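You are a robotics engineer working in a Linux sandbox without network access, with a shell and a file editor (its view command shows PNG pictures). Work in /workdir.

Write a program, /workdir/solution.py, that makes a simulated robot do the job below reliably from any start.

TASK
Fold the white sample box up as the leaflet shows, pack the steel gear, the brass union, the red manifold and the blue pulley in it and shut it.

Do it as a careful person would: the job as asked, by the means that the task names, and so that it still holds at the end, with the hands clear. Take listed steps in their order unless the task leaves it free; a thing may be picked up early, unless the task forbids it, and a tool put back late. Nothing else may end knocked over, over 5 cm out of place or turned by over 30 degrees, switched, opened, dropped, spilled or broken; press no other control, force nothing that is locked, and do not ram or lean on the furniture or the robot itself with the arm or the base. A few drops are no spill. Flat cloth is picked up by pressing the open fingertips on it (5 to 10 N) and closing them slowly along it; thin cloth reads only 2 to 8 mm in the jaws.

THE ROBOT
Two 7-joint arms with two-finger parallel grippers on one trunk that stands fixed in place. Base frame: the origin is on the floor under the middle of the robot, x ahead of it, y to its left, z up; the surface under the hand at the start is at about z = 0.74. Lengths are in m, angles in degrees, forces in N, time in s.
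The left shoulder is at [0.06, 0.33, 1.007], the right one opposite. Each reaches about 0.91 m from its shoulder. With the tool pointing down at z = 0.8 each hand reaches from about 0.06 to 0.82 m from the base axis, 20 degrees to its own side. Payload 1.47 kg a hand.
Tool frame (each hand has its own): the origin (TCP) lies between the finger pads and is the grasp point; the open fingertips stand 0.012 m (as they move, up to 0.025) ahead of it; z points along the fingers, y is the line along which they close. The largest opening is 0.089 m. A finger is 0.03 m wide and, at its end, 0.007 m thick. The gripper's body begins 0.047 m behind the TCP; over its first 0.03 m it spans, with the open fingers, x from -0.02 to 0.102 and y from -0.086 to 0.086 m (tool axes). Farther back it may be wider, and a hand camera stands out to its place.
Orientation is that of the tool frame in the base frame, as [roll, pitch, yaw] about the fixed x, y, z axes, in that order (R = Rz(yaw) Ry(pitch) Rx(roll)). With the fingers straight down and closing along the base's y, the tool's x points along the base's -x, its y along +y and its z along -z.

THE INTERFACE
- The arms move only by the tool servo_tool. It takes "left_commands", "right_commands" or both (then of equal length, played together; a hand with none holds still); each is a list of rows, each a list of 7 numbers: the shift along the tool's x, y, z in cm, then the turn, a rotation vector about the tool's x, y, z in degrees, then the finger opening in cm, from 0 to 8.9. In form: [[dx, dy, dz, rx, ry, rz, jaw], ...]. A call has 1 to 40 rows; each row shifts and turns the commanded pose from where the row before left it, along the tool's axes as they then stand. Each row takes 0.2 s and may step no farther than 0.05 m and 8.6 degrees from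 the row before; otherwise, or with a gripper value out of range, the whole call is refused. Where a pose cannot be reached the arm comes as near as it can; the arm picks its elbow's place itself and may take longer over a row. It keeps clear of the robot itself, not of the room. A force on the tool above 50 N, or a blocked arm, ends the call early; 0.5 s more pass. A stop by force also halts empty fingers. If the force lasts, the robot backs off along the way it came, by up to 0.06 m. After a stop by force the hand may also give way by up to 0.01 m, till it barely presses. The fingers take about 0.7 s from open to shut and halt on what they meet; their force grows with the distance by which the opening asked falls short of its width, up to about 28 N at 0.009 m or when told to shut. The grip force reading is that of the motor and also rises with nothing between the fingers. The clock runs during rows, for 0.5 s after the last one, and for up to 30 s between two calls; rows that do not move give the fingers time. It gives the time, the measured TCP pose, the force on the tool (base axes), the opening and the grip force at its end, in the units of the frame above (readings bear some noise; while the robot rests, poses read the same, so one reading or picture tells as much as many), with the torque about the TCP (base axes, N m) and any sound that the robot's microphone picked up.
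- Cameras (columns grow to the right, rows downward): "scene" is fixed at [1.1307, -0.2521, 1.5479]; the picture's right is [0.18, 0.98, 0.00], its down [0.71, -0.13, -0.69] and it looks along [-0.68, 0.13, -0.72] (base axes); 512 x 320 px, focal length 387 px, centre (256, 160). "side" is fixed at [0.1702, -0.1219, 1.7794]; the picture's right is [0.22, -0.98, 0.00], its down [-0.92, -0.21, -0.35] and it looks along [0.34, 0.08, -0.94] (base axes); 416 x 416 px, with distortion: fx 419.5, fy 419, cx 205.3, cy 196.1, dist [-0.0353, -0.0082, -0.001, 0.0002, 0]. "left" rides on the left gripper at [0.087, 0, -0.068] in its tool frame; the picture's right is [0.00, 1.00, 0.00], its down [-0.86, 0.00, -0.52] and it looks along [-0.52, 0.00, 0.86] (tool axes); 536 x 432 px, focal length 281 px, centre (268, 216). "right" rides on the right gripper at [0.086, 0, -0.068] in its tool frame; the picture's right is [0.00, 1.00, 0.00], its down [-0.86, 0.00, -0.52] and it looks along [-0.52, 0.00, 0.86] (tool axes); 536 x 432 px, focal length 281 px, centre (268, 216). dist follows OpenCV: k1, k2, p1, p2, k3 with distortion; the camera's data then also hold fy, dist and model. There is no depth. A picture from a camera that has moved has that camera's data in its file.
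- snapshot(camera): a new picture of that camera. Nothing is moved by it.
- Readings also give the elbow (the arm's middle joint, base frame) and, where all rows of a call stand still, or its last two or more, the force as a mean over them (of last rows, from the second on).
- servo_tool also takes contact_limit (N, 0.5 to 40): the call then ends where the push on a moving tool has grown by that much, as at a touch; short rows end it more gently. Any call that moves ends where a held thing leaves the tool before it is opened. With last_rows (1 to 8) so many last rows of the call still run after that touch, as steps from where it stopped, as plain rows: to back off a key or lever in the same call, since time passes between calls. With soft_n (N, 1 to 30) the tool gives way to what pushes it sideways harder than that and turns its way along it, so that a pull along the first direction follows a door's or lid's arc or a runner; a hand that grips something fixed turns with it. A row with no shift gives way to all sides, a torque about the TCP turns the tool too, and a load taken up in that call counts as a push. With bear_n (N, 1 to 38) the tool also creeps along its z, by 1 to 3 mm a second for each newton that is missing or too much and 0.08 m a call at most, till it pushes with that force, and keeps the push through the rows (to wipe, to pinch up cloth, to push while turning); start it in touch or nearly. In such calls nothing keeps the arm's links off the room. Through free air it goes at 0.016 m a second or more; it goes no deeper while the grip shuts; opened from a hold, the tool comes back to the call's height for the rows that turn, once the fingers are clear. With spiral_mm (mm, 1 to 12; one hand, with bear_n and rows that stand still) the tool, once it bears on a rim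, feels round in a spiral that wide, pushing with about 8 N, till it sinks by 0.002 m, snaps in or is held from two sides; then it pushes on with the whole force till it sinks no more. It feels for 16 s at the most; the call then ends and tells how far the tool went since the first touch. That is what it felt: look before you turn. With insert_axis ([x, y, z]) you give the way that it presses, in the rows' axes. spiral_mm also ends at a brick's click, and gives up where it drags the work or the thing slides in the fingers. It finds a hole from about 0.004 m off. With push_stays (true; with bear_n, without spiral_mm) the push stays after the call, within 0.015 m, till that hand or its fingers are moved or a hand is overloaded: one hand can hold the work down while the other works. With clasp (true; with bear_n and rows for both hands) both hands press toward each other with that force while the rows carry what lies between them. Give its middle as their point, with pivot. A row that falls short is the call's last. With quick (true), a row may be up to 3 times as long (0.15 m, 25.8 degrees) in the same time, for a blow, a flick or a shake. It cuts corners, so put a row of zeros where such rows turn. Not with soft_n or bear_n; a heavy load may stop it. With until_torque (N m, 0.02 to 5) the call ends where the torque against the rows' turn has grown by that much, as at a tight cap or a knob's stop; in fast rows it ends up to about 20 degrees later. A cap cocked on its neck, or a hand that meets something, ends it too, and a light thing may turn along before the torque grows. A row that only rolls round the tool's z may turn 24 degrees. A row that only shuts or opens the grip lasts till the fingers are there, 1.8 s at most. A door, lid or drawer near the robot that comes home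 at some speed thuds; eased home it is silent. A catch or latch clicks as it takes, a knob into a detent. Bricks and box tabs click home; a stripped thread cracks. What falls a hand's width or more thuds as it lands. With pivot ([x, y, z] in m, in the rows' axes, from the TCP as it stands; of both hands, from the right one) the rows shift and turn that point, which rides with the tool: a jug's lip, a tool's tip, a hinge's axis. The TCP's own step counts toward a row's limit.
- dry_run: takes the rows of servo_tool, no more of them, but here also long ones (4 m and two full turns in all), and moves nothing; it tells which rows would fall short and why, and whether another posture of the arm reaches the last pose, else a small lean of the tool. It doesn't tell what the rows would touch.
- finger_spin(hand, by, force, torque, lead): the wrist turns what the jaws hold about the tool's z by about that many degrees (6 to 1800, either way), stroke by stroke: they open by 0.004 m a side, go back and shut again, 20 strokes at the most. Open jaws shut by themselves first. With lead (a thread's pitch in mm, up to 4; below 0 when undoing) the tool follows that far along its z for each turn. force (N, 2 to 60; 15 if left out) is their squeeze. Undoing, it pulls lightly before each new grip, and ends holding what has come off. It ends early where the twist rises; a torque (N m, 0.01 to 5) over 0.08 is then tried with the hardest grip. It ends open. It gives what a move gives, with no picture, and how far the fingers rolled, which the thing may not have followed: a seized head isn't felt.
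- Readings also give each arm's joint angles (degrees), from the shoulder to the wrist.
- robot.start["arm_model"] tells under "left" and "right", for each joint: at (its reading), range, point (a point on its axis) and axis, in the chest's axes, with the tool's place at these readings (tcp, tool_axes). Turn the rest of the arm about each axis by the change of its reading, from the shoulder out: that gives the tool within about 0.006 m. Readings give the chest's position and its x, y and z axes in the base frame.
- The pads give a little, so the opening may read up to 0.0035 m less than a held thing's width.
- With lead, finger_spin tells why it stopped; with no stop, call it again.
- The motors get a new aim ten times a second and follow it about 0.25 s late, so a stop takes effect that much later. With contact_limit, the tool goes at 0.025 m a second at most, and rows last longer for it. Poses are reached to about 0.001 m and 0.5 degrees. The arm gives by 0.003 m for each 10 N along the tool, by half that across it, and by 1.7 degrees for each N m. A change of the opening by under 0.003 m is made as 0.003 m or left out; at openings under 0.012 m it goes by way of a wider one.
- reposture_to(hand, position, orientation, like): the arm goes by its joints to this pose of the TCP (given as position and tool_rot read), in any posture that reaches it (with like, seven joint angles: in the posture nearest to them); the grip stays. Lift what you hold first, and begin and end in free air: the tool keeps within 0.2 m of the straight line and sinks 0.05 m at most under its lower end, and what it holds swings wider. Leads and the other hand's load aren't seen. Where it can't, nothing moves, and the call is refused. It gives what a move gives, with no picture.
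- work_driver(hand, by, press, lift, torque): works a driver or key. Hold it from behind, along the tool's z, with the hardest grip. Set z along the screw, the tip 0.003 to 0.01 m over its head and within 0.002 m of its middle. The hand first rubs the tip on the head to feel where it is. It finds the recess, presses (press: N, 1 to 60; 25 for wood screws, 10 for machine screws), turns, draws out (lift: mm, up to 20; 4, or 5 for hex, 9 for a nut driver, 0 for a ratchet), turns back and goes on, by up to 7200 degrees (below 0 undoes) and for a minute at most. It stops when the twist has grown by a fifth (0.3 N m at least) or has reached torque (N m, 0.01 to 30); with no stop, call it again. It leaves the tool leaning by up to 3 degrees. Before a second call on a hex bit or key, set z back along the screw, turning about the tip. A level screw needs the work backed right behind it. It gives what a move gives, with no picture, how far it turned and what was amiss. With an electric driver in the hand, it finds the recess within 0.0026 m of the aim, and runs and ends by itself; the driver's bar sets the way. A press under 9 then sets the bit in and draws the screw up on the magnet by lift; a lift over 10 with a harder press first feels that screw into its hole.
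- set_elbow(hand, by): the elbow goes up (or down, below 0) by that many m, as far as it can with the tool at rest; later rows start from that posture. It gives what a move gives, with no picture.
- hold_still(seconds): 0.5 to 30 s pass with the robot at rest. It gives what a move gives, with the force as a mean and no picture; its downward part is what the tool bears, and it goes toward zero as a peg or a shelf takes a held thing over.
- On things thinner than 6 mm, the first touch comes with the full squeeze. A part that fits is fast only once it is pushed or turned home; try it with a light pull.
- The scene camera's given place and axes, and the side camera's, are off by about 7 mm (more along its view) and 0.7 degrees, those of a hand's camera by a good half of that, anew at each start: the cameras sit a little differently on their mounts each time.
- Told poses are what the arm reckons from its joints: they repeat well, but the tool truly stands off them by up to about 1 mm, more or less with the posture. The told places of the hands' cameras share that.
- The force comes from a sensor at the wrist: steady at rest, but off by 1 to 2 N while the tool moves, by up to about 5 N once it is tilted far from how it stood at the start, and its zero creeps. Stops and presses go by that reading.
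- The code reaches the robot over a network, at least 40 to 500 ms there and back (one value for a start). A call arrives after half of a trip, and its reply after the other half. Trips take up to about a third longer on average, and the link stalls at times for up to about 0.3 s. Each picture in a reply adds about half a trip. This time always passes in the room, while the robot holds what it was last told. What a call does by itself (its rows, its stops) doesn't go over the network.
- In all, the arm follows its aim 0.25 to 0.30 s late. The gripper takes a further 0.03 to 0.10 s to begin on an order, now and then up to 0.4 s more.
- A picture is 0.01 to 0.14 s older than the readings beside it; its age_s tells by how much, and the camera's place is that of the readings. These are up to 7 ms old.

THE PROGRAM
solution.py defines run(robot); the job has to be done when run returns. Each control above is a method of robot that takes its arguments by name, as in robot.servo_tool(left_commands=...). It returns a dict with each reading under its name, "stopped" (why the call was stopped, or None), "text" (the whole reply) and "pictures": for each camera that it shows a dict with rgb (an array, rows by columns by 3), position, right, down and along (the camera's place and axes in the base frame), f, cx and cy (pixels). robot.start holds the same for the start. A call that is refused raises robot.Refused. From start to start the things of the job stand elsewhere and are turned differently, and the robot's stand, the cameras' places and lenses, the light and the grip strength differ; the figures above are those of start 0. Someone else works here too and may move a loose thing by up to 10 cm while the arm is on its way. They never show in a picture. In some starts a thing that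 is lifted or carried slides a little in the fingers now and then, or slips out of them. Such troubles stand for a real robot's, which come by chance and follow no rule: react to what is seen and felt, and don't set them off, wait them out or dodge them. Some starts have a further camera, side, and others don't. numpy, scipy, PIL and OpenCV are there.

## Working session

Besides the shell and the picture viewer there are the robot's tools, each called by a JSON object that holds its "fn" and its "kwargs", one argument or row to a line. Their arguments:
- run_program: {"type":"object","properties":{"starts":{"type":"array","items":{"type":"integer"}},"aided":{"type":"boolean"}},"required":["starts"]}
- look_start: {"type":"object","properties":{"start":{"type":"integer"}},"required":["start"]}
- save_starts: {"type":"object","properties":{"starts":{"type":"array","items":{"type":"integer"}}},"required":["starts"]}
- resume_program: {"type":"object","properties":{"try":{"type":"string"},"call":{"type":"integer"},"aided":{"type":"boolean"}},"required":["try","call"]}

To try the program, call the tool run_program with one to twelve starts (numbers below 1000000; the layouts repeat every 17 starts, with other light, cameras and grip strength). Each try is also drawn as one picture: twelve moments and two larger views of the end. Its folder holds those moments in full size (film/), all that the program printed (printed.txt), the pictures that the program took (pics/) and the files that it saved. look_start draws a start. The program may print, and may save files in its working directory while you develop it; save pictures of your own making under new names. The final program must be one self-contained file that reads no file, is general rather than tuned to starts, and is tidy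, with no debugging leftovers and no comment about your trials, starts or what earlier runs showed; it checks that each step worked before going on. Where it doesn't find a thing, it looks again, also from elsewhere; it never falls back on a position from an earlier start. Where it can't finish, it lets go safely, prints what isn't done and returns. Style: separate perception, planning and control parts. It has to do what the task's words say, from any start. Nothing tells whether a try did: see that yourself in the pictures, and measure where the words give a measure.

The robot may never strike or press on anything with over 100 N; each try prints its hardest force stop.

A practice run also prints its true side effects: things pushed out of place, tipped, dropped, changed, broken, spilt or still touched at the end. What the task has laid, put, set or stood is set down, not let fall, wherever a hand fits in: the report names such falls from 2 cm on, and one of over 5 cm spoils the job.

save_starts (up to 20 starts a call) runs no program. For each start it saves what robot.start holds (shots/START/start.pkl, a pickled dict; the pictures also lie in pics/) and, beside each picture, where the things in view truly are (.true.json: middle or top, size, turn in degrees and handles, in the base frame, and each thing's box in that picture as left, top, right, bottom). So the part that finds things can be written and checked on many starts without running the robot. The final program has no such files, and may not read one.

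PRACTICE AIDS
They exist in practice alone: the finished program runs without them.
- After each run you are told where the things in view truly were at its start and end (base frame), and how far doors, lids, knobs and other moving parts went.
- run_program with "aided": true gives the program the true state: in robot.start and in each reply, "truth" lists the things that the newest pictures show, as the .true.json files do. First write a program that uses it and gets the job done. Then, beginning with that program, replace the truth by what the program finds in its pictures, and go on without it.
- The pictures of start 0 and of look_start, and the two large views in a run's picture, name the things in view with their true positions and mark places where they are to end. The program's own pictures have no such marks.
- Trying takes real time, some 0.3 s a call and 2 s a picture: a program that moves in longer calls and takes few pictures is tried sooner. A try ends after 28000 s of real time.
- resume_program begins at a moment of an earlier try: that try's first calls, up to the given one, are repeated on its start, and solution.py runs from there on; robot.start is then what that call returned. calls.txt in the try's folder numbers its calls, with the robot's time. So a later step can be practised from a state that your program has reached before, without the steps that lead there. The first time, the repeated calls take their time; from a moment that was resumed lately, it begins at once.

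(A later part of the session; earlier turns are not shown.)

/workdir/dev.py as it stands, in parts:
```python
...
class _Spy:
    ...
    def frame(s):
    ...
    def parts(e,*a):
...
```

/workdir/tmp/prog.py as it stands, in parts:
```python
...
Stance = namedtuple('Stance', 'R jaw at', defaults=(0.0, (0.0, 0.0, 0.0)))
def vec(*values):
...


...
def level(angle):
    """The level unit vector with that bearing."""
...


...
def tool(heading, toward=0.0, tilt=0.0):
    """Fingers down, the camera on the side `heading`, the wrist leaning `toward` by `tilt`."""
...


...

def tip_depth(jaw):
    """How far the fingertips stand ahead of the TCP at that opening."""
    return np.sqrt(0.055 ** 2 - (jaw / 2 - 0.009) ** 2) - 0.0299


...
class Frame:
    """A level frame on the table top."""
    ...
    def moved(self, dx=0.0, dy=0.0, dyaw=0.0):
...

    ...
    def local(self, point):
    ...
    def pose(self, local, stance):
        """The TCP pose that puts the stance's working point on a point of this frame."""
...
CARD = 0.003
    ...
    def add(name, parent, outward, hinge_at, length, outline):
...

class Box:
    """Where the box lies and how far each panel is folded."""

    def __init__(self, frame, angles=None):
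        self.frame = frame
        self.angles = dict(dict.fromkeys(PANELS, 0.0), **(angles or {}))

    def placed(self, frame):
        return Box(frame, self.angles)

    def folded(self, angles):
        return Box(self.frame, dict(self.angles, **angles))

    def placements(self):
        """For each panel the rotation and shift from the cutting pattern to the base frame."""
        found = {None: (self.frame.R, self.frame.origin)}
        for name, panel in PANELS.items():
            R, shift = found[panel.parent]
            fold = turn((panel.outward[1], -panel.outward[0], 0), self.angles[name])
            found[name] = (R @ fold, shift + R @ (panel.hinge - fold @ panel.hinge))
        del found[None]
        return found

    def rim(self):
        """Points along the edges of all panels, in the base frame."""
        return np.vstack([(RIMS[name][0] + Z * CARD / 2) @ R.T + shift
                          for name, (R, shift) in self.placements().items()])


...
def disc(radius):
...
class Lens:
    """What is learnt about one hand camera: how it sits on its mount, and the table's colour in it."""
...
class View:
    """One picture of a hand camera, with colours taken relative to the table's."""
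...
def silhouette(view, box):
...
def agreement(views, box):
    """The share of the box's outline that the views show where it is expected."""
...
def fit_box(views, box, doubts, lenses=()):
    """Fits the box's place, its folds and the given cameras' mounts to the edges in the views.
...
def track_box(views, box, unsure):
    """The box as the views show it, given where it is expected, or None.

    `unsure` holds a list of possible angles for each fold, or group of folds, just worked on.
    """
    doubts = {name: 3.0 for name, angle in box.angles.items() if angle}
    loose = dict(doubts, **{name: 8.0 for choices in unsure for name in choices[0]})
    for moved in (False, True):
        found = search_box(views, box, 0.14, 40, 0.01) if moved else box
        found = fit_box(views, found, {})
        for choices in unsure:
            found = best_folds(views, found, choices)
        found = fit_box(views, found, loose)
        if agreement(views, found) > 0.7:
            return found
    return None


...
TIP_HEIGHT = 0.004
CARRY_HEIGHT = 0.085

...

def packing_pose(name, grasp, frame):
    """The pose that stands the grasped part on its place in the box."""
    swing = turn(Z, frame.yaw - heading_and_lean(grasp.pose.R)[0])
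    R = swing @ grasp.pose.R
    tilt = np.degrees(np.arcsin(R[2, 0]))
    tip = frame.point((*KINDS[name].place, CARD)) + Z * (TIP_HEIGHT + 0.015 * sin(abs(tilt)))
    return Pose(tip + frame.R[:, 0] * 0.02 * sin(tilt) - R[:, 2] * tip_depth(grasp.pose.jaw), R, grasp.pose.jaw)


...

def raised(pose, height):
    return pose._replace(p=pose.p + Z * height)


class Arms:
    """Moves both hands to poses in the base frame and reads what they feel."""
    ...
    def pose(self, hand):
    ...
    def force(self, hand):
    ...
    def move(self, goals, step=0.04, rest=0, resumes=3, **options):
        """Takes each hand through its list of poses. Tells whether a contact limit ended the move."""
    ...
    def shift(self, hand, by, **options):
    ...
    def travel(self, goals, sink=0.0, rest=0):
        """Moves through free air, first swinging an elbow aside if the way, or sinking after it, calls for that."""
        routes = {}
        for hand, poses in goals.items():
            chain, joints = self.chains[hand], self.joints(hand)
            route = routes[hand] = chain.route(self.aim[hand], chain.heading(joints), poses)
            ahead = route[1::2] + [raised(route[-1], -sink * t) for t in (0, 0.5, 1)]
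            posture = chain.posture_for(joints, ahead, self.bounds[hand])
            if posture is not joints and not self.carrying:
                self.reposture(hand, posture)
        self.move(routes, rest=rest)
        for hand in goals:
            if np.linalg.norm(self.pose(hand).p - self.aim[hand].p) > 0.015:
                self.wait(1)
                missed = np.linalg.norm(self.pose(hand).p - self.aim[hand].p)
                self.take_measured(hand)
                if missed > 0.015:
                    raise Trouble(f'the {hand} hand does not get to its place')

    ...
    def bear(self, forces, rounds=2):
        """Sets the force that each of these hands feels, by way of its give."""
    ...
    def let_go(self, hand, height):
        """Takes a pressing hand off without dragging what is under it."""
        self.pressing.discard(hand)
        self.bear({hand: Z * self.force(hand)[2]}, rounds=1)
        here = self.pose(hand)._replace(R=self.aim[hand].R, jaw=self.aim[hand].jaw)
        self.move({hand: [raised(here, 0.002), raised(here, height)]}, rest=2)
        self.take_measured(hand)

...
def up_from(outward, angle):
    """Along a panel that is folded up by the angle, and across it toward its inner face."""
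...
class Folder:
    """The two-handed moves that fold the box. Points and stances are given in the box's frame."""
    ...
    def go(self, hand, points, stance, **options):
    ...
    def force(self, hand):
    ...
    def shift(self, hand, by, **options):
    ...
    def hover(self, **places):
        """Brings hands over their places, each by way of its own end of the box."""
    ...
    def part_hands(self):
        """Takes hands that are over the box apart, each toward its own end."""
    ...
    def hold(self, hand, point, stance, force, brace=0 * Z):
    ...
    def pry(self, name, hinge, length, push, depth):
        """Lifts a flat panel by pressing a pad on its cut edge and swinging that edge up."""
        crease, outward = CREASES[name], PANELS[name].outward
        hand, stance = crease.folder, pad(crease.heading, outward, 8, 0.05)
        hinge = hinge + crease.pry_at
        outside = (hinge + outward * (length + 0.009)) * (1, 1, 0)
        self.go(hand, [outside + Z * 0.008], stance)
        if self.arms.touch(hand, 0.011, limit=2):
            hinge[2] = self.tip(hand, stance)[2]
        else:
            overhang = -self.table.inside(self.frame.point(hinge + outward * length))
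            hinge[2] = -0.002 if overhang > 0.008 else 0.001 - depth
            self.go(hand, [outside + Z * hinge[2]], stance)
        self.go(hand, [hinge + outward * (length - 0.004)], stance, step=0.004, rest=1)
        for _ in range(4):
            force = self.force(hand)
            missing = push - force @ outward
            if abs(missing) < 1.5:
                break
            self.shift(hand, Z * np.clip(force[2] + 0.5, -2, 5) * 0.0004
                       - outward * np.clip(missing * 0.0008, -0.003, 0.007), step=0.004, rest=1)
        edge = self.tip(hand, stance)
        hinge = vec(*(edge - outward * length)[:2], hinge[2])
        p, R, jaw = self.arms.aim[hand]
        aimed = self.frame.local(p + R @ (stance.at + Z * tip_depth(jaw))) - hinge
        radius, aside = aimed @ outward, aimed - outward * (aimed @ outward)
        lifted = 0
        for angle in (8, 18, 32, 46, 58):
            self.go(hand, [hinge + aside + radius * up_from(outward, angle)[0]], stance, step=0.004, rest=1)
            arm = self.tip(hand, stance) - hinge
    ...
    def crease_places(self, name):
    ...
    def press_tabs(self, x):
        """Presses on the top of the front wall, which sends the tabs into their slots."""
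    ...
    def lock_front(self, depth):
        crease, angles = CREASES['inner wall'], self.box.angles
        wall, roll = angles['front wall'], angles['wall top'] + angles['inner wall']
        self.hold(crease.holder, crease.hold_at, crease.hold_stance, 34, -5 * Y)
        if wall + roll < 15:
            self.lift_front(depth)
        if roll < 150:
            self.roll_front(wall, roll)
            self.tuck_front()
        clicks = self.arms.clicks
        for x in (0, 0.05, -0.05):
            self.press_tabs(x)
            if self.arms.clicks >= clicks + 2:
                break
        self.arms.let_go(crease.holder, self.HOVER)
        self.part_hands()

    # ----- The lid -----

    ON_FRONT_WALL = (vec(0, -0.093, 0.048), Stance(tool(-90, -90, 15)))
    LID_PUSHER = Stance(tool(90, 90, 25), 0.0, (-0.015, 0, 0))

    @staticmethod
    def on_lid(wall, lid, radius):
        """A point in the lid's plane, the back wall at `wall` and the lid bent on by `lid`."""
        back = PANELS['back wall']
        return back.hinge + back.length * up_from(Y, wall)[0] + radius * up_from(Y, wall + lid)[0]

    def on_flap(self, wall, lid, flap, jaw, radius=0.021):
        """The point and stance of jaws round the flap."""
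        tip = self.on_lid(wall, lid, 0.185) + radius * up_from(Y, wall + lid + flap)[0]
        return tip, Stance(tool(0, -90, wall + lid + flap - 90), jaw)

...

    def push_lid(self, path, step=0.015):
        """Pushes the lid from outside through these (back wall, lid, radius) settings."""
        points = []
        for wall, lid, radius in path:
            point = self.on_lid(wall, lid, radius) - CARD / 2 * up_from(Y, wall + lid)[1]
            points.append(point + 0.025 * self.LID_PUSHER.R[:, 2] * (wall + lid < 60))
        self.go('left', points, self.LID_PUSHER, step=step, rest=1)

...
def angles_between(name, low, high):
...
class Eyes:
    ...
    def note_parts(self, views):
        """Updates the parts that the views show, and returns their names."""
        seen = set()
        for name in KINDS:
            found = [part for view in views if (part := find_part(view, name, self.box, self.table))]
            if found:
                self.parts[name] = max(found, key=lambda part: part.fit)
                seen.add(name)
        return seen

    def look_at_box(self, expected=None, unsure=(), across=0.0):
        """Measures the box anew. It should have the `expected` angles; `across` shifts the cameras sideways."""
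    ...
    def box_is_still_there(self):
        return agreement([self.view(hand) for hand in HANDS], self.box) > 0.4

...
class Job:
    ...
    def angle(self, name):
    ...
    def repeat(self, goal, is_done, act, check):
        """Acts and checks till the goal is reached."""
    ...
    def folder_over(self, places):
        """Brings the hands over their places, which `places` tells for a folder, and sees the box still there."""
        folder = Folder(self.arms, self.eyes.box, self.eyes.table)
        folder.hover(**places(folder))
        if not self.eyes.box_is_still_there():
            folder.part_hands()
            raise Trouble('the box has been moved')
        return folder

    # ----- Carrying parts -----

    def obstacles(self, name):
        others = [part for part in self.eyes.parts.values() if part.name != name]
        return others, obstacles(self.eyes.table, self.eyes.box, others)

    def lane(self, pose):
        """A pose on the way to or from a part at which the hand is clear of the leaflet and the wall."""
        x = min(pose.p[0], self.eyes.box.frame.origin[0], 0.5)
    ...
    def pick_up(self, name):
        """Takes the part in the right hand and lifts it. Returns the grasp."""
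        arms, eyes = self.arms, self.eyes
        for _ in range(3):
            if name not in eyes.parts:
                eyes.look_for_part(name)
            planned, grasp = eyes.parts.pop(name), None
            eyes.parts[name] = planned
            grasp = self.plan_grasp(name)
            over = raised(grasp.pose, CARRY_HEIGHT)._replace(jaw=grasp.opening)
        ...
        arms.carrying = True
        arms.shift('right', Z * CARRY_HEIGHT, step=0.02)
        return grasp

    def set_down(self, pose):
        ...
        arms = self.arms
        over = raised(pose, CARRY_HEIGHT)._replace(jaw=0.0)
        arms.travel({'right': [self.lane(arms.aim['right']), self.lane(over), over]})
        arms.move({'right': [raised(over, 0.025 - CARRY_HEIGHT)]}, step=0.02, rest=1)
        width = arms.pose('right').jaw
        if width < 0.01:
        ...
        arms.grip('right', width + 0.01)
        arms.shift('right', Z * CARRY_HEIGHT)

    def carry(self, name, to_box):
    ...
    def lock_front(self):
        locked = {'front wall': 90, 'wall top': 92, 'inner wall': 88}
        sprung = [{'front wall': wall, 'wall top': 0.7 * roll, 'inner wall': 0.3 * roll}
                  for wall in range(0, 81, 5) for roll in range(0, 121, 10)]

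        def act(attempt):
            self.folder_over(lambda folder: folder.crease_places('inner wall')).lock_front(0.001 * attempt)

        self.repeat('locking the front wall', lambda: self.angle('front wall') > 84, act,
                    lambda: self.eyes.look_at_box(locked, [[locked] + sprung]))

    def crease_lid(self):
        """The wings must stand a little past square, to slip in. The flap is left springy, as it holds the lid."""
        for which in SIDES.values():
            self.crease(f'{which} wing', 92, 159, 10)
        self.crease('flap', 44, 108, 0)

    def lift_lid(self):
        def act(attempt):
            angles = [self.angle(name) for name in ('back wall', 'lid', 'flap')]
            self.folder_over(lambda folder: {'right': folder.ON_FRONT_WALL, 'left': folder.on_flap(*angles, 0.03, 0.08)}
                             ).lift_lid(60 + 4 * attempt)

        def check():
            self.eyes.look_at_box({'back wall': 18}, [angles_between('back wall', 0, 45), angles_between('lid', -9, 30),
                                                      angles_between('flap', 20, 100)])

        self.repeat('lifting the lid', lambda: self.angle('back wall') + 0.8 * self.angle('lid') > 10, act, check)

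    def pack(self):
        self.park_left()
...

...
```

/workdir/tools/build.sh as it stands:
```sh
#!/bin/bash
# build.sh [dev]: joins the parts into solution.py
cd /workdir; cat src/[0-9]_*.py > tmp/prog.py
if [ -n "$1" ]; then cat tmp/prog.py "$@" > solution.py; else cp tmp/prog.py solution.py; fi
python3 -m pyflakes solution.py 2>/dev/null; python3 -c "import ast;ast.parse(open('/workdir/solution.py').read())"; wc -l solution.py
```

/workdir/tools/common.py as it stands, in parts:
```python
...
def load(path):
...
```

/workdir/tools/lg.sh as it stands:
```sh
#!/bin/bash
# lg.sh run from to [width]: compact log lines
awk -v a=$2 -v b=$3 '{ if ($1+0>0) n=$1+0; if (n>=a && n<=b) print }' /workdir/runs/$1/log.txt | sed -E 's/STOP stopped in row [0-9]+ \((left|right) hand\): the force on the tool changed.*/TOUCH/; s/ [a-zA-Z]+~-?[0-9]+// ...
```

```bash
cd /workdir && awk '$1>=368 && $1<=392' runs/041_start0/log.txt | cut -c1-110; ls runs/041_start0/pics | grep png | tr '\n' ' '; cat tools/dv.py tools/mont.py; sed -n 1,30p tools/common.py
```

```text
368 719 travel<pick_up  |r [147.0 -280.2 93.8] F[0.1 0.2 0.2] w71 o145 s75 | 481 45 -4.0 BW~7 fS=90 NS~90 FW=8
369 snap right
370 721 travel<pick_up  |r [148.0 -280.5 37.6] F[0.2 0.1 0.5] w71 o156 s73 | 481 45 -4.0 BW~7 fS=90 NS~90 FW=8
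371 723 pick_up<carry  |r [148.2 -280.9 9.3] F[0.3 0.1 0.2] w71 o159 s73 | 481 45 -4.0 BW~7 fS=90 NS~90 FW=89 
372 725 grip<pick_up  |r [148.2 -280.9 4.5] F[0.4 -0.1 0.1] w45 o159 s73 | 481 45 -4.0 BW~7 fS=90 NS~90 FW=89 
373 727 pick_up<carry  |r [147.9 -281.0 89.7] F[0.2 0.1 -0.3] w45 o147 s76 | 481 45 -4.0 BW~7 fS=90 NS~90 FW=8
374 728 travel<set_down  |r [49.4 -287.7 87.8] F[0.3 -0.2 0.2] w0 o125 s52 | 481 45 -4.0 BW~7 fS=90 NS~90 FW=8
375 729 grip<carry  |r [49.2 -287.6 87.3] F[0.1 0.1 0.2] w10 o125 s52 | 481 45 -4.0 BW~7 fS=90 NS~90 FW=89 fBE
376 731 withdraw<withdraw  |r [49.1 -287.7 130.2] F[0.2 0.1 0.3] w10 o116 s55 | 481 45 -4.0 BW~7 fS=90 NS~90 F
377 735 travel<views_from  |r [18.1 -251.6 297.8] F[0.3 0.0 0.4] w0 o98 s71 | 481 45 -4.0 BW=7 fS~90 NS~90 FW=
378 snap right
379 738 travel<views_from  |r [154.3 -181.6 297.1] F[0.3 0.2 0.4] w0 o168 s72 | 481 45 -4.0 BW=7 fS=90 NS~90 F
380 snap right
381 743 travel<pick_up  |r [47.8 -123.9 94.6] F[0.2 0.1 0.3] w71 o188 s67 | 481 45 -4.0 BW~7 fS=90 NS=90 FW=89
382 snap right
383 746 travel<pick_up  |r [46.9 -133.1 37.0] F[0.2 0.1 0.3] w71 o201 s64 | 481 45 -4.0 BW~7 fS=90 NS=90 FW=89
384 748 pick_up<carry  |r [47.4 -133.2 8.2] F[0.4 0.0 0.3] w71 o210 s64 | 481 45 -4.0 BW~7 fS=90 NS=90 FW=89 f
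385 750 grip<pick_up  |r [47.3 -132.7 3.5] F[0.3 -0.2 0.3] w44 o209 s64 | 481 45 -4.0 BW~7 fS=90 NS=90 FW=89 f
386 751 pick_up<carry  |r [46.8 -133.8 89.3] F[0.3 -0.1 -0.6] w44 o183 s66 | 481 45 -4.0 BW~7 fS=90 NS=90 FW=8
387 755 travel<set_down  |r [-35.1 33.1 92.3] F[0.2 0.0 -0.3] w44 o268 s78 | 481 45 -4.0 BW=7 fS=90 NS=90 FW=8
388 757 set_down<carry  |r [-35.2 32.8 32.1] F[0.3 -0.1 -0.2] w44 o288 s76 | 481 45 -4.0 BW=7 fS=90 NS=90 FW=8
389 759 touch<set_down  |r [-35.3 33.0 11.5] F[0.3 -0.2 0.2] w44 o295 s76 | 481 45 -4.0 BW=7 fS=90 NS=90 FW=89
390 760 grip<set_down  |r [-35.3 33.0 13.0] F[0.2 -0.1 0.2] w54 o296 s76 | 481 45 -4.0 BW=7 fS=90 NS=90 FW=89 
391 761 set_down<carry  |r [-34.7 32.5 98.1] F[0.2 -0.2 0.3] w54 o265 s78 | 481 45 -4.0 BW=7 fS=90 NS=90 FW=89
392 767 travel<views_from  |l [0.4 321.9 217.8] F[-0.8 -0.5 0.1] w0 o0 s61 |r [0.5 -143.4 217.7] F[0.2 -0.1 0.
000_left.png 000_right.png 000_scene.png 000_side.png 006_left.png 007_right.png 009_right.png 012_right.png 015_left.png 021_left.png 022_right.png 025_left.png 026_right.png 039_left.png 040_right.png 045_left.png 046_right.png 083_left.png 084_right.png 089_left.png 090_right.png 126_left.png 127_right.png 130_left.png 131_right.png 156_left.png 157_right.png 161_left.png 162_right.png 187_left.png 188_right.png 191_left.png 192_right.png 246_left.png 247_right.png 251_left.png 252_right.png 284_left.png 285_right.png 289_left.png 290_right.png 321_left.png 322_right.png 326_left.png 327_right.png 355_left.png 356_right.png 359_left.png 360_right.png 377_left.png 378_right.png 381_right.png 393_right.png 404_right.png 416_right.png 425_right.png 427_right.png 430_right.png 441_left.png 442_right.png 446_left.png 447_right.png 469_left.png 470_right.png 474_left.png 475_right.png 496_left.png 497_right.png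 501_left.png 502_right.png 524_left.png 525_right.png 528_left.png 529_right.png 551_left.png 552_right.png import sys,time; sys.path[:0]=['/workdir/tools','/workdir/tmp']
from common import *; from prog import *; from mont import mont
np.set_printoptions(precision=2,suppress=True,linewidth=200)
def draw(v,rgb,box,k=2):
    im=np.ascontiguousarray(rgb[...,::-1]); im[~v.clear]//=2; im=cv2.resize(im,None,fx=k,fy=k,interpolation=cv2.INTER_CUBIC)
    e=outline_in(v,box); p=v.project(in_space(box,e)); o=edge_offsets(v,p,e.across,3)
    for q,d in zip(p,o): cv2.circle(im,tuple(np.round(((q+0.5)*k-0.5)*16).astype(int)),int(11*k),(0,200,0) if abs(d)<1 else (0,0,255),-1,cv2.LINE_AA,4)
    return im
def tmap(t):
    im=np.dstack([(t.room_distances<0)*255,(t.edge_distances>0)*120,(t.edge_distances>0)*160]).astype('u1'); return np.ascontiguousarray(im.transpose(1,0,2)[::-1,::-1])
import sys, cv2, numpy as np
def mont(paths, cols, scale=1.0, out='/workdir/tmp/m.png', labels=True):
    ims=[]
    for p in paths:
        im=cv2.imread(p) if isinstance(p,str) else p
        if im is None: continue
        im=cv2.resize(im,None,fx=scale,fy=scale,interpolation=cv2.INTER_CUBIC if scale>1 else cv2.INTER_AREA)
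        if labels and isinstance(p,str):
            cv2.putText(im,'/'.join(p.split('/')[-3:]),(3,12),cv2.FONT_HERSHEY_SIMPLEX,0.4,(0,255,255),1)
        ims.append(im)
    h=max(i.shape[0] for i in ims); w=max(i.shape[1] for i in ims)
    rows=(len(ims)+cols-1)//cols
    M=np.zeros((rows*h,cols*w,3),np.uint8)
    for k,i in enumerate(ims):
        r,c=divmod(k,cols); M[r*h:r*h+i.shape[0],c*w:c*w+i.shape[1]]=i
    cv2.imwrite(out,M)
if __name__=='__main__':
    mont(sys.argv[4:],int(sys.argv[2]),float(sys.argv[3]),sys.argv[1])
import json,glob,pickle,numpy as np,cv2
def truth(s):
    T={}
    for f in glob.glob(f'/workdir/shots/{s}/pics/*.true.json'):
        for t in json.load(open(f))['things']: T[t['name']]=t
    return T
def start(s): return pickle.load(open(f'/workdir/shots/{s}/start.pkl','rb'))
def load(path):
    c=json.load(open(path.replace('.png','.json')))
    c={k:(np.array(v) if isinstance(v,list) else v) for k,v in c.items()}
    c['rgb']=cv2.imread(path)[...,::-1].copy(); return c
def proj(c,P):
    P=P-c['position']; z=P@c['along']; x=(P@c['right'])/z; y=(P@c['down'])/z
    if 'dist' in c:
        k1,k2,p1,p2,k3=c['dist']; r=x*x+y*y; g=1+k1*r+k2*r*r+k3*r**3
        x,y=x*g+2*p1*x*y+p2*(r+2*x*x),y*g+p1*(r+2*y*y)+2*p2*x*y
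    return c['cx']+c['f']*x,c['cy']+c.get('fy',c['f'])*y
```

```bash
cd /workdir && p=runs/041_start0/pics; python3 tools/mont.py tmp/m.png 4 0.62 $p/326_left.png $p/327_right.png $p/446_left.png $p/447_right.png $p/425_right.png $p/427_right.png $p/430_right.png $p/393_right.png $p/441_left.png $p/442_right.png $p/469_left.png $p/470_right.png
```

```text
(no output)
```

View /workdir/tmp/m.png

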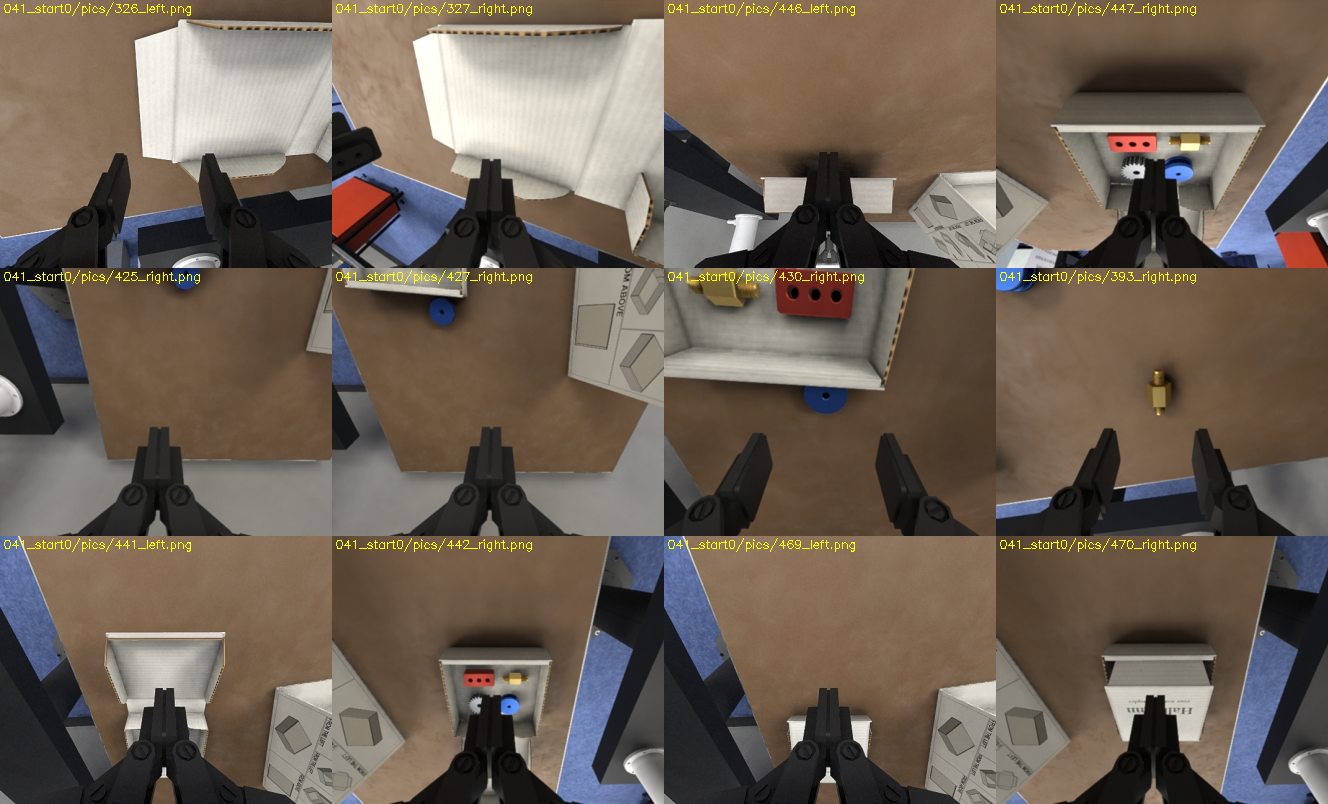

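```bash
cd /workdir && cat >> tools/dv.py <<'EOF'
def looks(run):
    """yields (look, previous look, [(view,rgb,path)])"""
    d=pickle.load(open(f'/workdir/runs/{run}/dev.pkl','rb')); pics=sorted(p for p in glob.glob(f'/workdir/runs/{run}/pics/*.png') if '/000_' not in p)
    pics.sort(key=lambda p:int(p.split('/')[-1].split('_')[0])); k=0; prev=None
    for L in d['looks']:
        lens={}
        for h,(m,c) in L['lens'].items(): lens[h]=Lens(); lens[h].mount=m; lens[h].table_colour=c
        vs=[]
        for n,h,jaw in L['views']:
            c=load(pics[k]); assert h in pics[k]; vs.append((View(c,lens[h],jaw),c['rgb'],pics[k])); k+=1
        L['box']=Box(Frame(*L['frame']),L['angles']); yield L,prev,vs; prev=L
EOF
cat > tmp/t1.py <<'EOF'
from dv import *
def bare(views,box):
    ins=[cv2.erode(silhouette(v,box),disc(5))&v.clear for v in views]
    return sum((m&v.table).sum() for m,v in zip(ins,views))/max(sum(m.sum() for m in ins),1)
for run in sys.argv[1:]:
  for L,P,vs in looks(run):
    if P and len(vs)==4:
        v=[x[0] for x in vs[:2]]; b=P['box']
        print(vs[0][2][-12:],'%.3f'%bare(v,b),'| moved 15mm',np.array([bare(v,b.placed(b.frame.moved(*level(a)[:2]*0.015))) for a in range(0,360,45)]).round(3)*100, 'ag %.2f'%agreement(v,b),np.array([agreement(v,b.placed(b.frame.moved(*level(a)[:2]*0.015))) for a in (0,45,90)]))
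EOF
cd tools && python3 ../tmp/t1.py 041_start0 041_start5
```

```text
Traceback (most recent call last):
  File "/workdir/tools/../tmp/t1.py", line 1, in <module>
    from dv import *
ModuleNotFoundError: No module named 'dv'
```

```bash
cd /workdir && PYTHONPATH=tools python3 tmp/t1.py 041_start0 041_start5
```

```text
Traceback (most recent call last):
  File "/workdir/tmp/t1.py", line 1, in <module>
    from dv import *
  File "/workdir/tools/dv.py", line 2, in <module>
    from common import *; from prog import *; from mont import mont
    ^^^^^^^^^^^^^^^^^^^^
  File "/workdir/tools/common.py", line 1, in <module>
    import json,glob,pickle,numpy as np,cv2
ModuleNotFoundError: No module named 'cv2'
```

```bash
cd /workdir && echo $PYTHONPATH; cat > tools/py <<'EOF'
#!/bin/bash
PYTHONPATH=$PYTHONPATH:/workdir/tools exec python3 "$@"
EOF
chmod +x tools/py; tools/py tmp/t1.py 041_start0 041_start5
```

```text
025_left.png 0.002 | moved 15mm [3.6 2.8 1.8 2.1 1.8 0.8 0.4 2.6] ag 0.95 [0.   0.05 0.39]
045_left.png 0.003 | moved 15mm [3.6 2.1 0.4 1.7 2.4 1.6 0.3 2.4] ag 1.00 [0.17 0.06 0.58]
089_left.png 0.001 | moved 15mm [4.3 2.4 0.4 2.6 3.9 2.1 1.4 3.6] ag 0.98 [0.15 0.09 0.5 ]
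130_left.png 0.003 | moved 15mm [6.4 3.9 0.9 2.7 3.8 3.1 2.1 5.5] ag 0.97 [0.06 0.05 0.48]
161_left.png 0.014 | moved 15mm [7.1 3.7 1.2 3.2 5.1 5.5 5.6 7.2] ag 0.83 [0.13 0.15 0.43]
191_left.png 0.013 | moved 15mm [9.2 6.8 4.1 5.5 5.6 4.2 3.3 7.4] ag 0.90 [0.17 0.02 0.39]
251_left.png 0.003 | moved 15mm [4.3 3.9 2.7 2.5 3.  2.7 1.8 2.5] ag 0.97 [0.07 0.06 0.45]
289_left.png 0.010 | moved 15mm [7.7 5.5 2.8 4.3 4.4 2.7 1.3 5.3] ag 0.97 [0.11 0.07 0.4 ]
326_left.png 0.019 | moved 15mm [10.5  8.3  4.8  4.5  3.6  2.1  2.5  6.9] ag 0.51 [0.17 0.06 0.13]
359_left.png 0.011 | moved 15mm [ 9.8  9.2  6.2  5.2  4.2  6.2  7.6 10.2] ag 0.83 [0.12 0.03 0.55]
446_left.png 0.013 | moved 15mm [ 9.9  7.7  4.8  6.2  6.8 11.5 12.8 12.3] ag 0.47 [0.12 0.03 0.32]
474_left.png 0.005 | moved 15mm [ 6.9  2.9  0.6  2.6  5.9 10.3 12.  10.8] ag 0.69 [0.07 0.03 0.19]
501_left.png 0.007 | moved 15mm [ 7.2  3.1  0.9  2.9  6.3 10.9 12.4 11.2] ag 0.86 [0.25 0.06 0.19]
528_left.png 0.012 | moved 15mm [ 8.   3.8  1.5  3.5  6.8 11.6 13.  12. ] ag 0.75 [0.18 0.05 0.21]
024_left.png 0.002 | moved 15mm [3.2 1.9 2.5 3.4 2.8 0.7 1.  3. ] ag 0.90 [0.01 0.06 0.05]
044_left.png 0.002 | moved 15mm [4.1 3.2 1.9 2.1 1.8 0.8 0.3 2.7] ag 0.86 [0.02 0.03 0.44]
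062_left.png 0.004 | moved 15mm [3.9 2.3 0.5 0.5 0.6 0.6 0.4 2.7] ag 0.99 [0.17 0.07 0.58]
093_left.png 0.004 | moved 15mm [3.7 2.2 0.5 0.5 0.6 0.6 0.4 2.7] ag 0.99 [0.17 0.07 0.53]
123_left.png 0.004 | moved 15mm [3.7 2.1 0.5 0.5 0.6 0.6 0.4 2.5] ag 0.97 [0.17 0.07 0.49]
153_left.png 0.004 | moved 15mm [3.7 2.  0.5 0.5 0.6 0.6 0.4 2.6] ag 0.95 [0.17 0.06 0.47]
198_left.png 0.005 | moved 15mm [4.4 2.3 0.8 1.  1.  0.7 1.7 3.9] ag 0.97 [0.14 0.09 0.46]
236_left.png 0.011 | moved 15mm [6.9 4.3 2.3 2.9 3.1 3.4 3.1 6.6] ag 0.79 [0.1  0.04 0.33]
266_left.png 0.013 | moved 15mm [7.1 3.3 1.1 1.8 2.3 2.8 4.3 7.2] ag 0.79 [0.1  0.15 0.52]
297_left.png 0.011 | moved 15mm [9.5 6.6 3.3 3.5 3.5 3.6 3.3 7.6] ag 0.97 [0.18 0.03 0.42]
357_left.png 0.003 | moved 15mm [3.9 3.3 2.5 3.  3.9 3.5 2.  2.4] ag 0.86 [0.07 0.07 0.4 ]
395_left.png 0.011 | moved 15mm [7.7 5.8 3.  4.6 4.8 3.  1.4 5.5] ag 0.93 [0.19 0.05 0.51]
431_left.png 0.022 | moved 15mm [9.9 8.1 4.9 4.  3.4 2.1 2.5 6.8] ag 0.52 [0.1  0.09 0.12]
463_left.png 0.072 | moved 15mm [15.4 14.7 11.1  7.8  5.6  9.3 13.2 16.1] ag 0.67 [0.06 0.04 0.4 ]
535_left.png 0.150 | moved 15mm [22.8 21.5 17.7 13.8 12.3 18.  22.7 24.6] ag 0.30 [0.05 0.04 0.17]
545_left.png 0.144 | moved 15mm [22.2 20.2 16.3 13.2 12.2 17.8 22.5 23.9] ag 0.45 [0.13 0.07 0.2 ]
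572_left.png 0.168 | moved 15mm [24.9 23.5 19.1 15.9 14.5 20.8 25.8 26.8] ag 0.42 [0.18 0.04 0.17]
599_left.png 0.177 | moved 15mm [25.1 23.9 20.3 18.3 16.9 22.5 26.3 26.9] ag 0.37 [0.11 0.08 0.23]
```

```bash
cd /workdir && cat > tools/ed.py <<'EOF'
import glob
def rep(old,new,count=1):
    hits=[(f,open(f).read()) for f in sorted(glob.glob('/workdir/src/*.py'))]
    hits=[(f,s) for f,s in hits if old in s]
    assert len(hits)==1 and (count==0 or hits[0][1].count(old)==count),(len(hits),[s.count(old) for f,s in hits],old[:80])
    f,s=hits[0]; open(f,'w').write(s.replace(old,new))
def between(start,end,new):
    hits=[(f,open(f).read()) for f in sorted(glob.glob('/workdir/src/*.py'))]
    hits=[(f,s) for f,s in hits if start in s]
    assert len(hits)==1 and hits[0][1].count(start)==1,(len(hits),start)
    f,s=hits[0]; i=s.index(start); j=s.index(end,i+len(start)) if end else len(s); open(f,'w').write(s[:i]+new+s[j:])
EOF
cat > tmp/e.py <<'EOF'
from ed import *
rep('''class Box:
    """Where the box lies and how far each panel is folded."""
''','''# Once its tabs are home, the front wall holds all of these panels square.
LOCKED = dict.fromkeys(('front wall', 'wall top', 'inner wall', 'far side', 'near side', 'far front ear',
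                        'near front ear'), 90.0)


class Box:
    """Where the box lies and how far each panel is folded."""
''')
rep('''    def placements(self):''','''    def is_locked(self):
        return LOCKED.items() <= self.angles.items()

    def placements(self):''')
rep('''        found = fit_box(views, found, loose)
''','''        found = fit_box(views, found, {name: doubt for name, doubt in doubts.items()
                                       if not (name in LOCKED and found.is_locked())})
''')
rep('''    loose = dict(doubts, **{name: 8.0 for choices in unsure for name in choices[0]})
''','''    doubts.update({name: 8.0 for choices in unsure for name in choices[0]})
''')
between('''        locked = {'front wall': 90''','''    def crease_lid''','''        sprung = [{'front wall': wall, 'wall top': 0.7 * roll, 'inner wall': 0.3 * roll}
                  for wall in range(0, 56, 5) for roll in range(0, 121, 10)]

        def act(attempt):
            self.folder_over(lambda folder: folder.crease_places('inner wall')).lock_front(0.001 * attempt)

        def check():
            has_clicked = self.arms.clicks >= 2
            self.eyes.look_at_box(LOCKED, [] if has_clicked else [[LOCKED] + sprung])

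        self.repeat('locking the front wall', lambda: self.eyes.box.is_locked(), act, check)

''')
rep('''        clicks = self.arms.clicks
        for x in (0, 0.05, -0.05):
            self.press_tabs(x)
            if self.arms.clicks >= clicks + 2:
                break
''','''        for x in (0, 0.05, -0.05):
            self.press_tabs(x)
            if self.arms.clicks >= 2:
                break
''')
rep('''        self.bear({hand: Z * self.force(hand)[2]}, rounds=1)
''','')
rep('''            hinge[2] = self.tip(hand, stance)[2]
        else:''','''            hinge[2] = self.tip(hand, stance)[2]
            preload = Z * (0.002 + depth)
        else:''')
rep('''            self.go(hand, [outside + Z * hinge[2]], stance)
        self.go(hand, [hinge + outward * (length - 0.004)], stance, step=0.004, rest=1)
''','''            preload = 0 * Z
        self.go(hand, [outside + Z * hinge[2] - preload, hinge + outward * (length - 0.004) - preload], stance,
                step=0.004, rest=1)
''')
rep('''            self.shift(hand, Z * np.clip(force[2] + 0.5, -2, 5) * 0.0004
                       - outward * np.clip(missing * 0.0008, -0.003, 0.007), step=0.004, rest=1)
''','''            ease = np.clip(force[2] + 0.5, -2, 5) * 0.0004 * (missing < 8)
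            self.shift(hand, Z * ease - outward * np.clip(missing * 0.0008, -0.003, 0.007), step=0.004, rest=1)
''')
between('''    def on_flap(self''','''    def push_lid''','''    def on_flap(self, wall, lid, flap, jaw, radius=0.021, pull=0.0):
        """The point and stance of jaws round the flap."""
        tip = self.on_lid(wall, lid, 0.184 + pull) + radius * up_from(Y, wall + lid + flap)[0]
        return tip, Stance(tool(0, -90, wall + lid + flap - 90), jaw)

    def lift_lid(self, top):
        """Creases the back wall by lifting the lid at its flap, pulled taut so that its own crease stays straight."""
        wall, lid, flap = (self.box.angles[name] for name in ('back wall', 'lid', 'flap'))

        def way(walls, lid, *grip, **pull):
            return [self.frame.pose(*self.on_flap(angle, lid, flap + 3, *grip, **pull)) for angle in walls]

        self.hold('right', *self.IN_TRAY, 32, -4 * Y)
        self.arms.move({'left': way([wall], lid, 0.03, 0.08) + way([wall], lid, 0.03)})
        self.arms.move({'left': way([wall], lid, 0.0)}, rest=3)
        if self.arms.pose('left').jaw > CARD / 3:
            self.arms.move({'left': way(np.linspace(wall + lid, top, 9), 0, 0.0, pull=0.005)}, step=0.012, rest=1)
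            wall, lid = 0.48 * top, 0
            self.arms.move({'left': way(np.linspace(top, wall, 5), lid, 0.0)}, step=0.012, rest=1)
        self.arms.move({'left': way([wall], lid, 0.04) + way([wall], lid, 0.04, 0.09)})
        self.arms.let_go('right', self.HOVER)

''')
rep('''    ON_FRONT_WALL = (''','''    IN_TRAY = (vec(0, 0.02, 0), Stance(tool(0, -90, 20)))
    ON_FRONT_WALL = (''')
between('''    def lift_lid(self):''','''    def pack(self)''','''    def lift_lid(self):
        def act(attempt):
            angles = [self.angle(name) for name in ('back wall', 'lid', 'flap')]
            self.folder_over(lambda folder: {'right': folder.IN_TRAY, 'left': folder.on_flap(*angles, 0.03, 0.08)}
                             ).lift_lid(62 + 3 * attempt)

        def check():
            self.eyes.look_at_box({'back wall': 30}, [angles_between('back wall', 0, 54), angles_between('lid', -9, 30)])

        self.repeat('creasing the back wall', lambda: self.angle('back wall') > 18, act, check)

''')
between('''        folder = Folder(self.arms, self.eyes.box, self.eyes.table)''','''    # ----- Carrying parts''','''        for has_looked_again in (False, True):
            folder = Folder(self.arms, self.eyes.box, self.eyes.table)
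            folder.hover(**places(folder))
            if has_looked_again or self.eyes.box_is_still_there():
                return folder
            folder.part_hands()
            self.eyes.look_at_box()

''')
rep("self.box) > 0.4","self.box) > 0.62")
rep('''        self.move(routes, rest=rest)
''','''        self.move(routes, step=0.02 if self.carrying else 0.04, rest=rest)
''')
rep('''            if found:
                self.parts[name] = max(found, key=lambda part: part.fit)
                seen.add(name)
''','''            if not found:
                continue
            seen.add(name)
            new, old = max(found, key=lambda part: part.fit), self.parts.get(name)
            is_half_hidden = (old and new.fit < old.fit - 0.15
                              and np.linalg.norm(new.frame.origin - old.frame.origin) < 0.015)
            if not is_half_hidden:
                self.parts[name] = new
''')
rep('''            planned, grasp = eyes.parts.pop(name), None
            eyes.parts[name] = planned
''','')
rep('''        arms.shift('right', Z * CARRY_HEIGHT, step=0.02)
        return grasp''','''        arms.shift('right', Z * carry_height(grasp.pose, eyes.box), step=0.02)
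        return grasp''')
rep('''        over = raised(pose, CARRY_HEIGHT)._replace(jaw=0.0)
        arms.travel({'right': [self.lane(arms.aim['right']), self.lane(over), over]})
        arms.move({'right': [raised(over, 0.025 - CARRY_HEIGHT)]}, step=0.02, rest=1)
''','''        pose = pose._replace(jaw=0.0)
        way = carry_way(arms.aim['right'], pose, self.eyes.box)
        arms.travel({'right': [self.lane(arms.aim['right']), self.lane(way[0])] + way})
        arms.move({'right': [raised(pose, 0.025)]}, step=0.02, rest=1)
''')
rep('''        arms.shift('right', Z * CARRY_HEIGHT)
''','''        arms.shift('right', Z * HAND_HEIGHT)
''')
rep("CARRY_HEIGHT = 0.085","HAND_HEIGHT = 0.085")
for f in glob.glob('/workdir/src/*.py'):
    s=open(f).read(); open(f,'w').write(s.replace('CARRY_HEIGHT','HAND_HEIGHT'))
rep('''def raised(pose, height):
    return pose._replace(p=pose.p + Z * height)


''','')
rep('''def tip_depth(jaw):''','''def raised(pose, height):
    return pose._replace(p=pose.p + Z * height)


def tip_depth(jaw):''')
rep('''def packing_pose(''','''def carry_height(pose, box):
    """How high a part is carried at that place: just over the other parts, or over the box's walls."""
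    return 0.068 if box.is_locked() and box.frame.local(pose.p)[1] > GATE else 0.033


def carry_way(lifted, goal, box):
    """From a lifted part to above its goal, staying low till just before the box."""
    over = raised(goal, carry_height(goal, box))
    if over.p[2] < lifted.p[2] + 0.02:
        return [raised(over, max(lifted.p[2] - over.p[2], 0))]
    gate = over._replace(p=over.p + box.frame.R[:, 1] * (GATE - box.frame.local(over.p)[1]))
    return [raised(gate, lifted.p[2] - gate.p[2]), gate, over]


def packing_pose(''')
rep("HAND_HEIGHT = 0.085\n","HAND_HEIGHT = 0.085\nGATE = -0.155  # how far before the box's middle a carried part has to be over its walls\n")
EOF
tools/py tmp/e.py && tools/build.sh dev.py; tools/lg.sh 041_start5 236 290 150 | grep -E "front|tabs|pry"
```

```text
1802 solution.py
261 457 hold<lock_front  |l [-0.3 50.0 15.5] F[-0.1 0.3 -0.3] w0 | 478 39 -5.0 NS=87 NFE=88 NBE=84 fS=88 fFE=86 fBE=83 
268 466 pry<lift_front  |r [-2.1 -187.3 11.7] F[-0.4 0.1 0.2] w50 | 480 39 -5.0 NS=87 NFE=88 NBE=84 fS=88 fFE=86 fBE=83 
269 468 touch<pry  |r [-2.5 -187.4 4.0] F[-0.3 -0.0 0.1] w50 | 480 39 -5.0 NS=87 NFE=88 NBE=84 fS=88 fFE=86 fBE=83 TOUCH
270 469 pry<lift_front  |r [-1.2 -178.2 4.1] F[-2.3 -5.6 1.9] w51 | 480 39 -5.0 NS=87 NFE=88 NBE=84 fS=88 fFE=86 fBE=83 
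271 471 pry<lift_front  |r [-1.0 -177.0 3.9] F[-1.0 -14.7 1.2] w52 | 480 39 -5.0 NS=87 NFE=88 NBE=84 fS=88 fFE=86 fBE=83 
272 472 pry<lift_front  |r [-0.9 -176.4 9.2] F[-1.0 -14.7 0.8] w52 | 480 39 -5.0 NS=87 NFE=88 NBE=84 WT=3 IW=3 fS=88 fFE=86 fBE=83 
273 473 pry<lift_front  |r [-0.9 -174.9 17.0] F[-1.4 -13.6 1.5] w52 | 480 39 -5.0 NS=87 NFE=88 NBE=84 WT=7 IW=7 fS=88 fFE=86 fBE=83 
274 475 pry<lift_front  |r [-1.0 -170.5 27.4] F[-2.3 -14.1 3.7] w52 | 480 39 -5.0 NS=87 NFE=88 NBE=84 WT=13 IW=14 fS=88 fFE=86 fBE=83 
275 476 pry<lift_front  |r [-0.6 -163.6 37.8] F[-3.9 -14.5 7.4] w53 | 480 39 -5.0 NS=87 NFE=88 NBE=84 WT=15 IW=26 fS=88 fFE=86 fBE=83 
276 478 pry<lift_front  |r [-0.5 -154.4 46.1] F[-4.8 -10.7 9.0] w52 | 480 39 -5.0 NS=87 NFE=88 NBE=84 WT=14 IW=42 fS=88 fFE=86 fBE=83 
277 479 pry<lift_front  |r [0.0 -165.1 67.7] F[-0.3 -0.3 -0.4] w50 | 480 39 -5.0 NS=87 NFE=88 NBE=84 FW=1 WT=1 IW=16 fS=88 fFE=86 fBE=83 
278 480 lift_front<lock_front  |r [-0.4 -190.6 12.3] F[-0.1 0.1 -0.1] w50 | 480 39 -5.0 NS=87 NFE=88 NBE=84 FW=1 WT=1 IW=16 fS=88 fFE=86 fBE=83 
279 487 lift_front<lock_front  |r [-1.2 -83.3 93.6] F[-1.3 -2.2 2.1] w51 | 480 39 -5.0 NS=87 NFE=88 NBE=84 FW=62 WT=12 IW=36 fS=88 fFE=87 fBE=83 
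280 488 lift_front<lock_front  |r [-1.7 -139.7 112.6] F[-0.7 -0.6 -0.6] w50 | 480 39 -5.0 NS=87 NFE=88 NBE=84 FW=28 WT=3 IW=18 fS=88 fFE=86 fBE=83 
281 490 roll_front<lock_front  |r [-0.2 -206.2 45.4] F[-0.5 -0.3 0.3] w0 | 480 39 -5.0 NS=87 NFE=88 NBE=84 FW=28 WT=3 IW=18 fS=88 fFE=86 fBE=83 
282 492 roll_front<lock_front  |r [-0.8 -148.1 76.5] F[-0.9 -1.5 0.7] w0 | 480 39 -5.0 NS=87 NFE=88 NBE=84 FW=54 WT=7 IW=24 fS=88 fFE=86 fBE=83 
283 496 roll_front<lock_front  |r [-1.1 -69.0 59.2] F[-1.3 -1.7 4.9] w0 | 480 39 -5.0 NS=87 NFE=90 NBE=84 FW=90 WT=47 IW=40 fS=88 fFE=90 fBE=83 
284 499 tuck_front<lock_front  |r [-0.6 -82.9 62.6] F[0.2 0.9 2.6] w49 | 480 39 -5.0 NS=88 NFE=90 NBE=84 FW=89 WT=47 IW=37 fS=88 fFE=90 fBE=83 
285 500 tuck_front<lock_front  |r [-0.6 -78.6 52.8] F[0.2 -0.5 3.6] w49 | 480 39 -5.0 NS=88 NFE=90 NBE=84 FW=90 WT=56 IW=40 fS=88 fFE=90 fBE=83 
286 502 tuck_front<lock_front  |r [-0.8 -76.5 44.4] F[-0.6 -1.3 4.1] w43 | 480 39 -5.0 NS=88 NFE=90 NBE=84 FW=90 WT=68 IW=40 fS=88 fFE=90 fBE=83 
287 503 tuck_front<lock_front  |r [-0.6 -77.1 33.5] F[-1.3 -0.9 4.7] w44 | 480 39 -5.0 NS=89 NFE=90 NBE=84 FW=90 WT=82 IW=40 fS=89 fFE=90 fBE=83 
288 505 tuck_front<lock_front  |r [-0.4 -78.1 23.6] F[0.5 -1.1 3.8] w41 | 480 39 -5.0 NS=90 NFE=90 NBE=84 FW=90 WT=93 IW=39 fS=90 fFE=90 fBE=83 
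289 506 tuck_front<lock_front  |r [-0.0 -81.3 19.1] F[-0.6 -2.3 6.9] w34 | 480 39 -5.0 NS=90 NFE=90 NBE=84 FW=90 WT=98 IW=45 fS=90 fFE=90 fBE=83 
290 508 tuck_front<lock_front  |r [-1.1 -84.8 11.6] F[0.8 1.3 0.3] w28 | 480 39 -5.0 NS=90 NFE=90 NBE=84 FW=90 WT=97 IW=58 fS=90 fFE=90 fBE=83 STOP st
```

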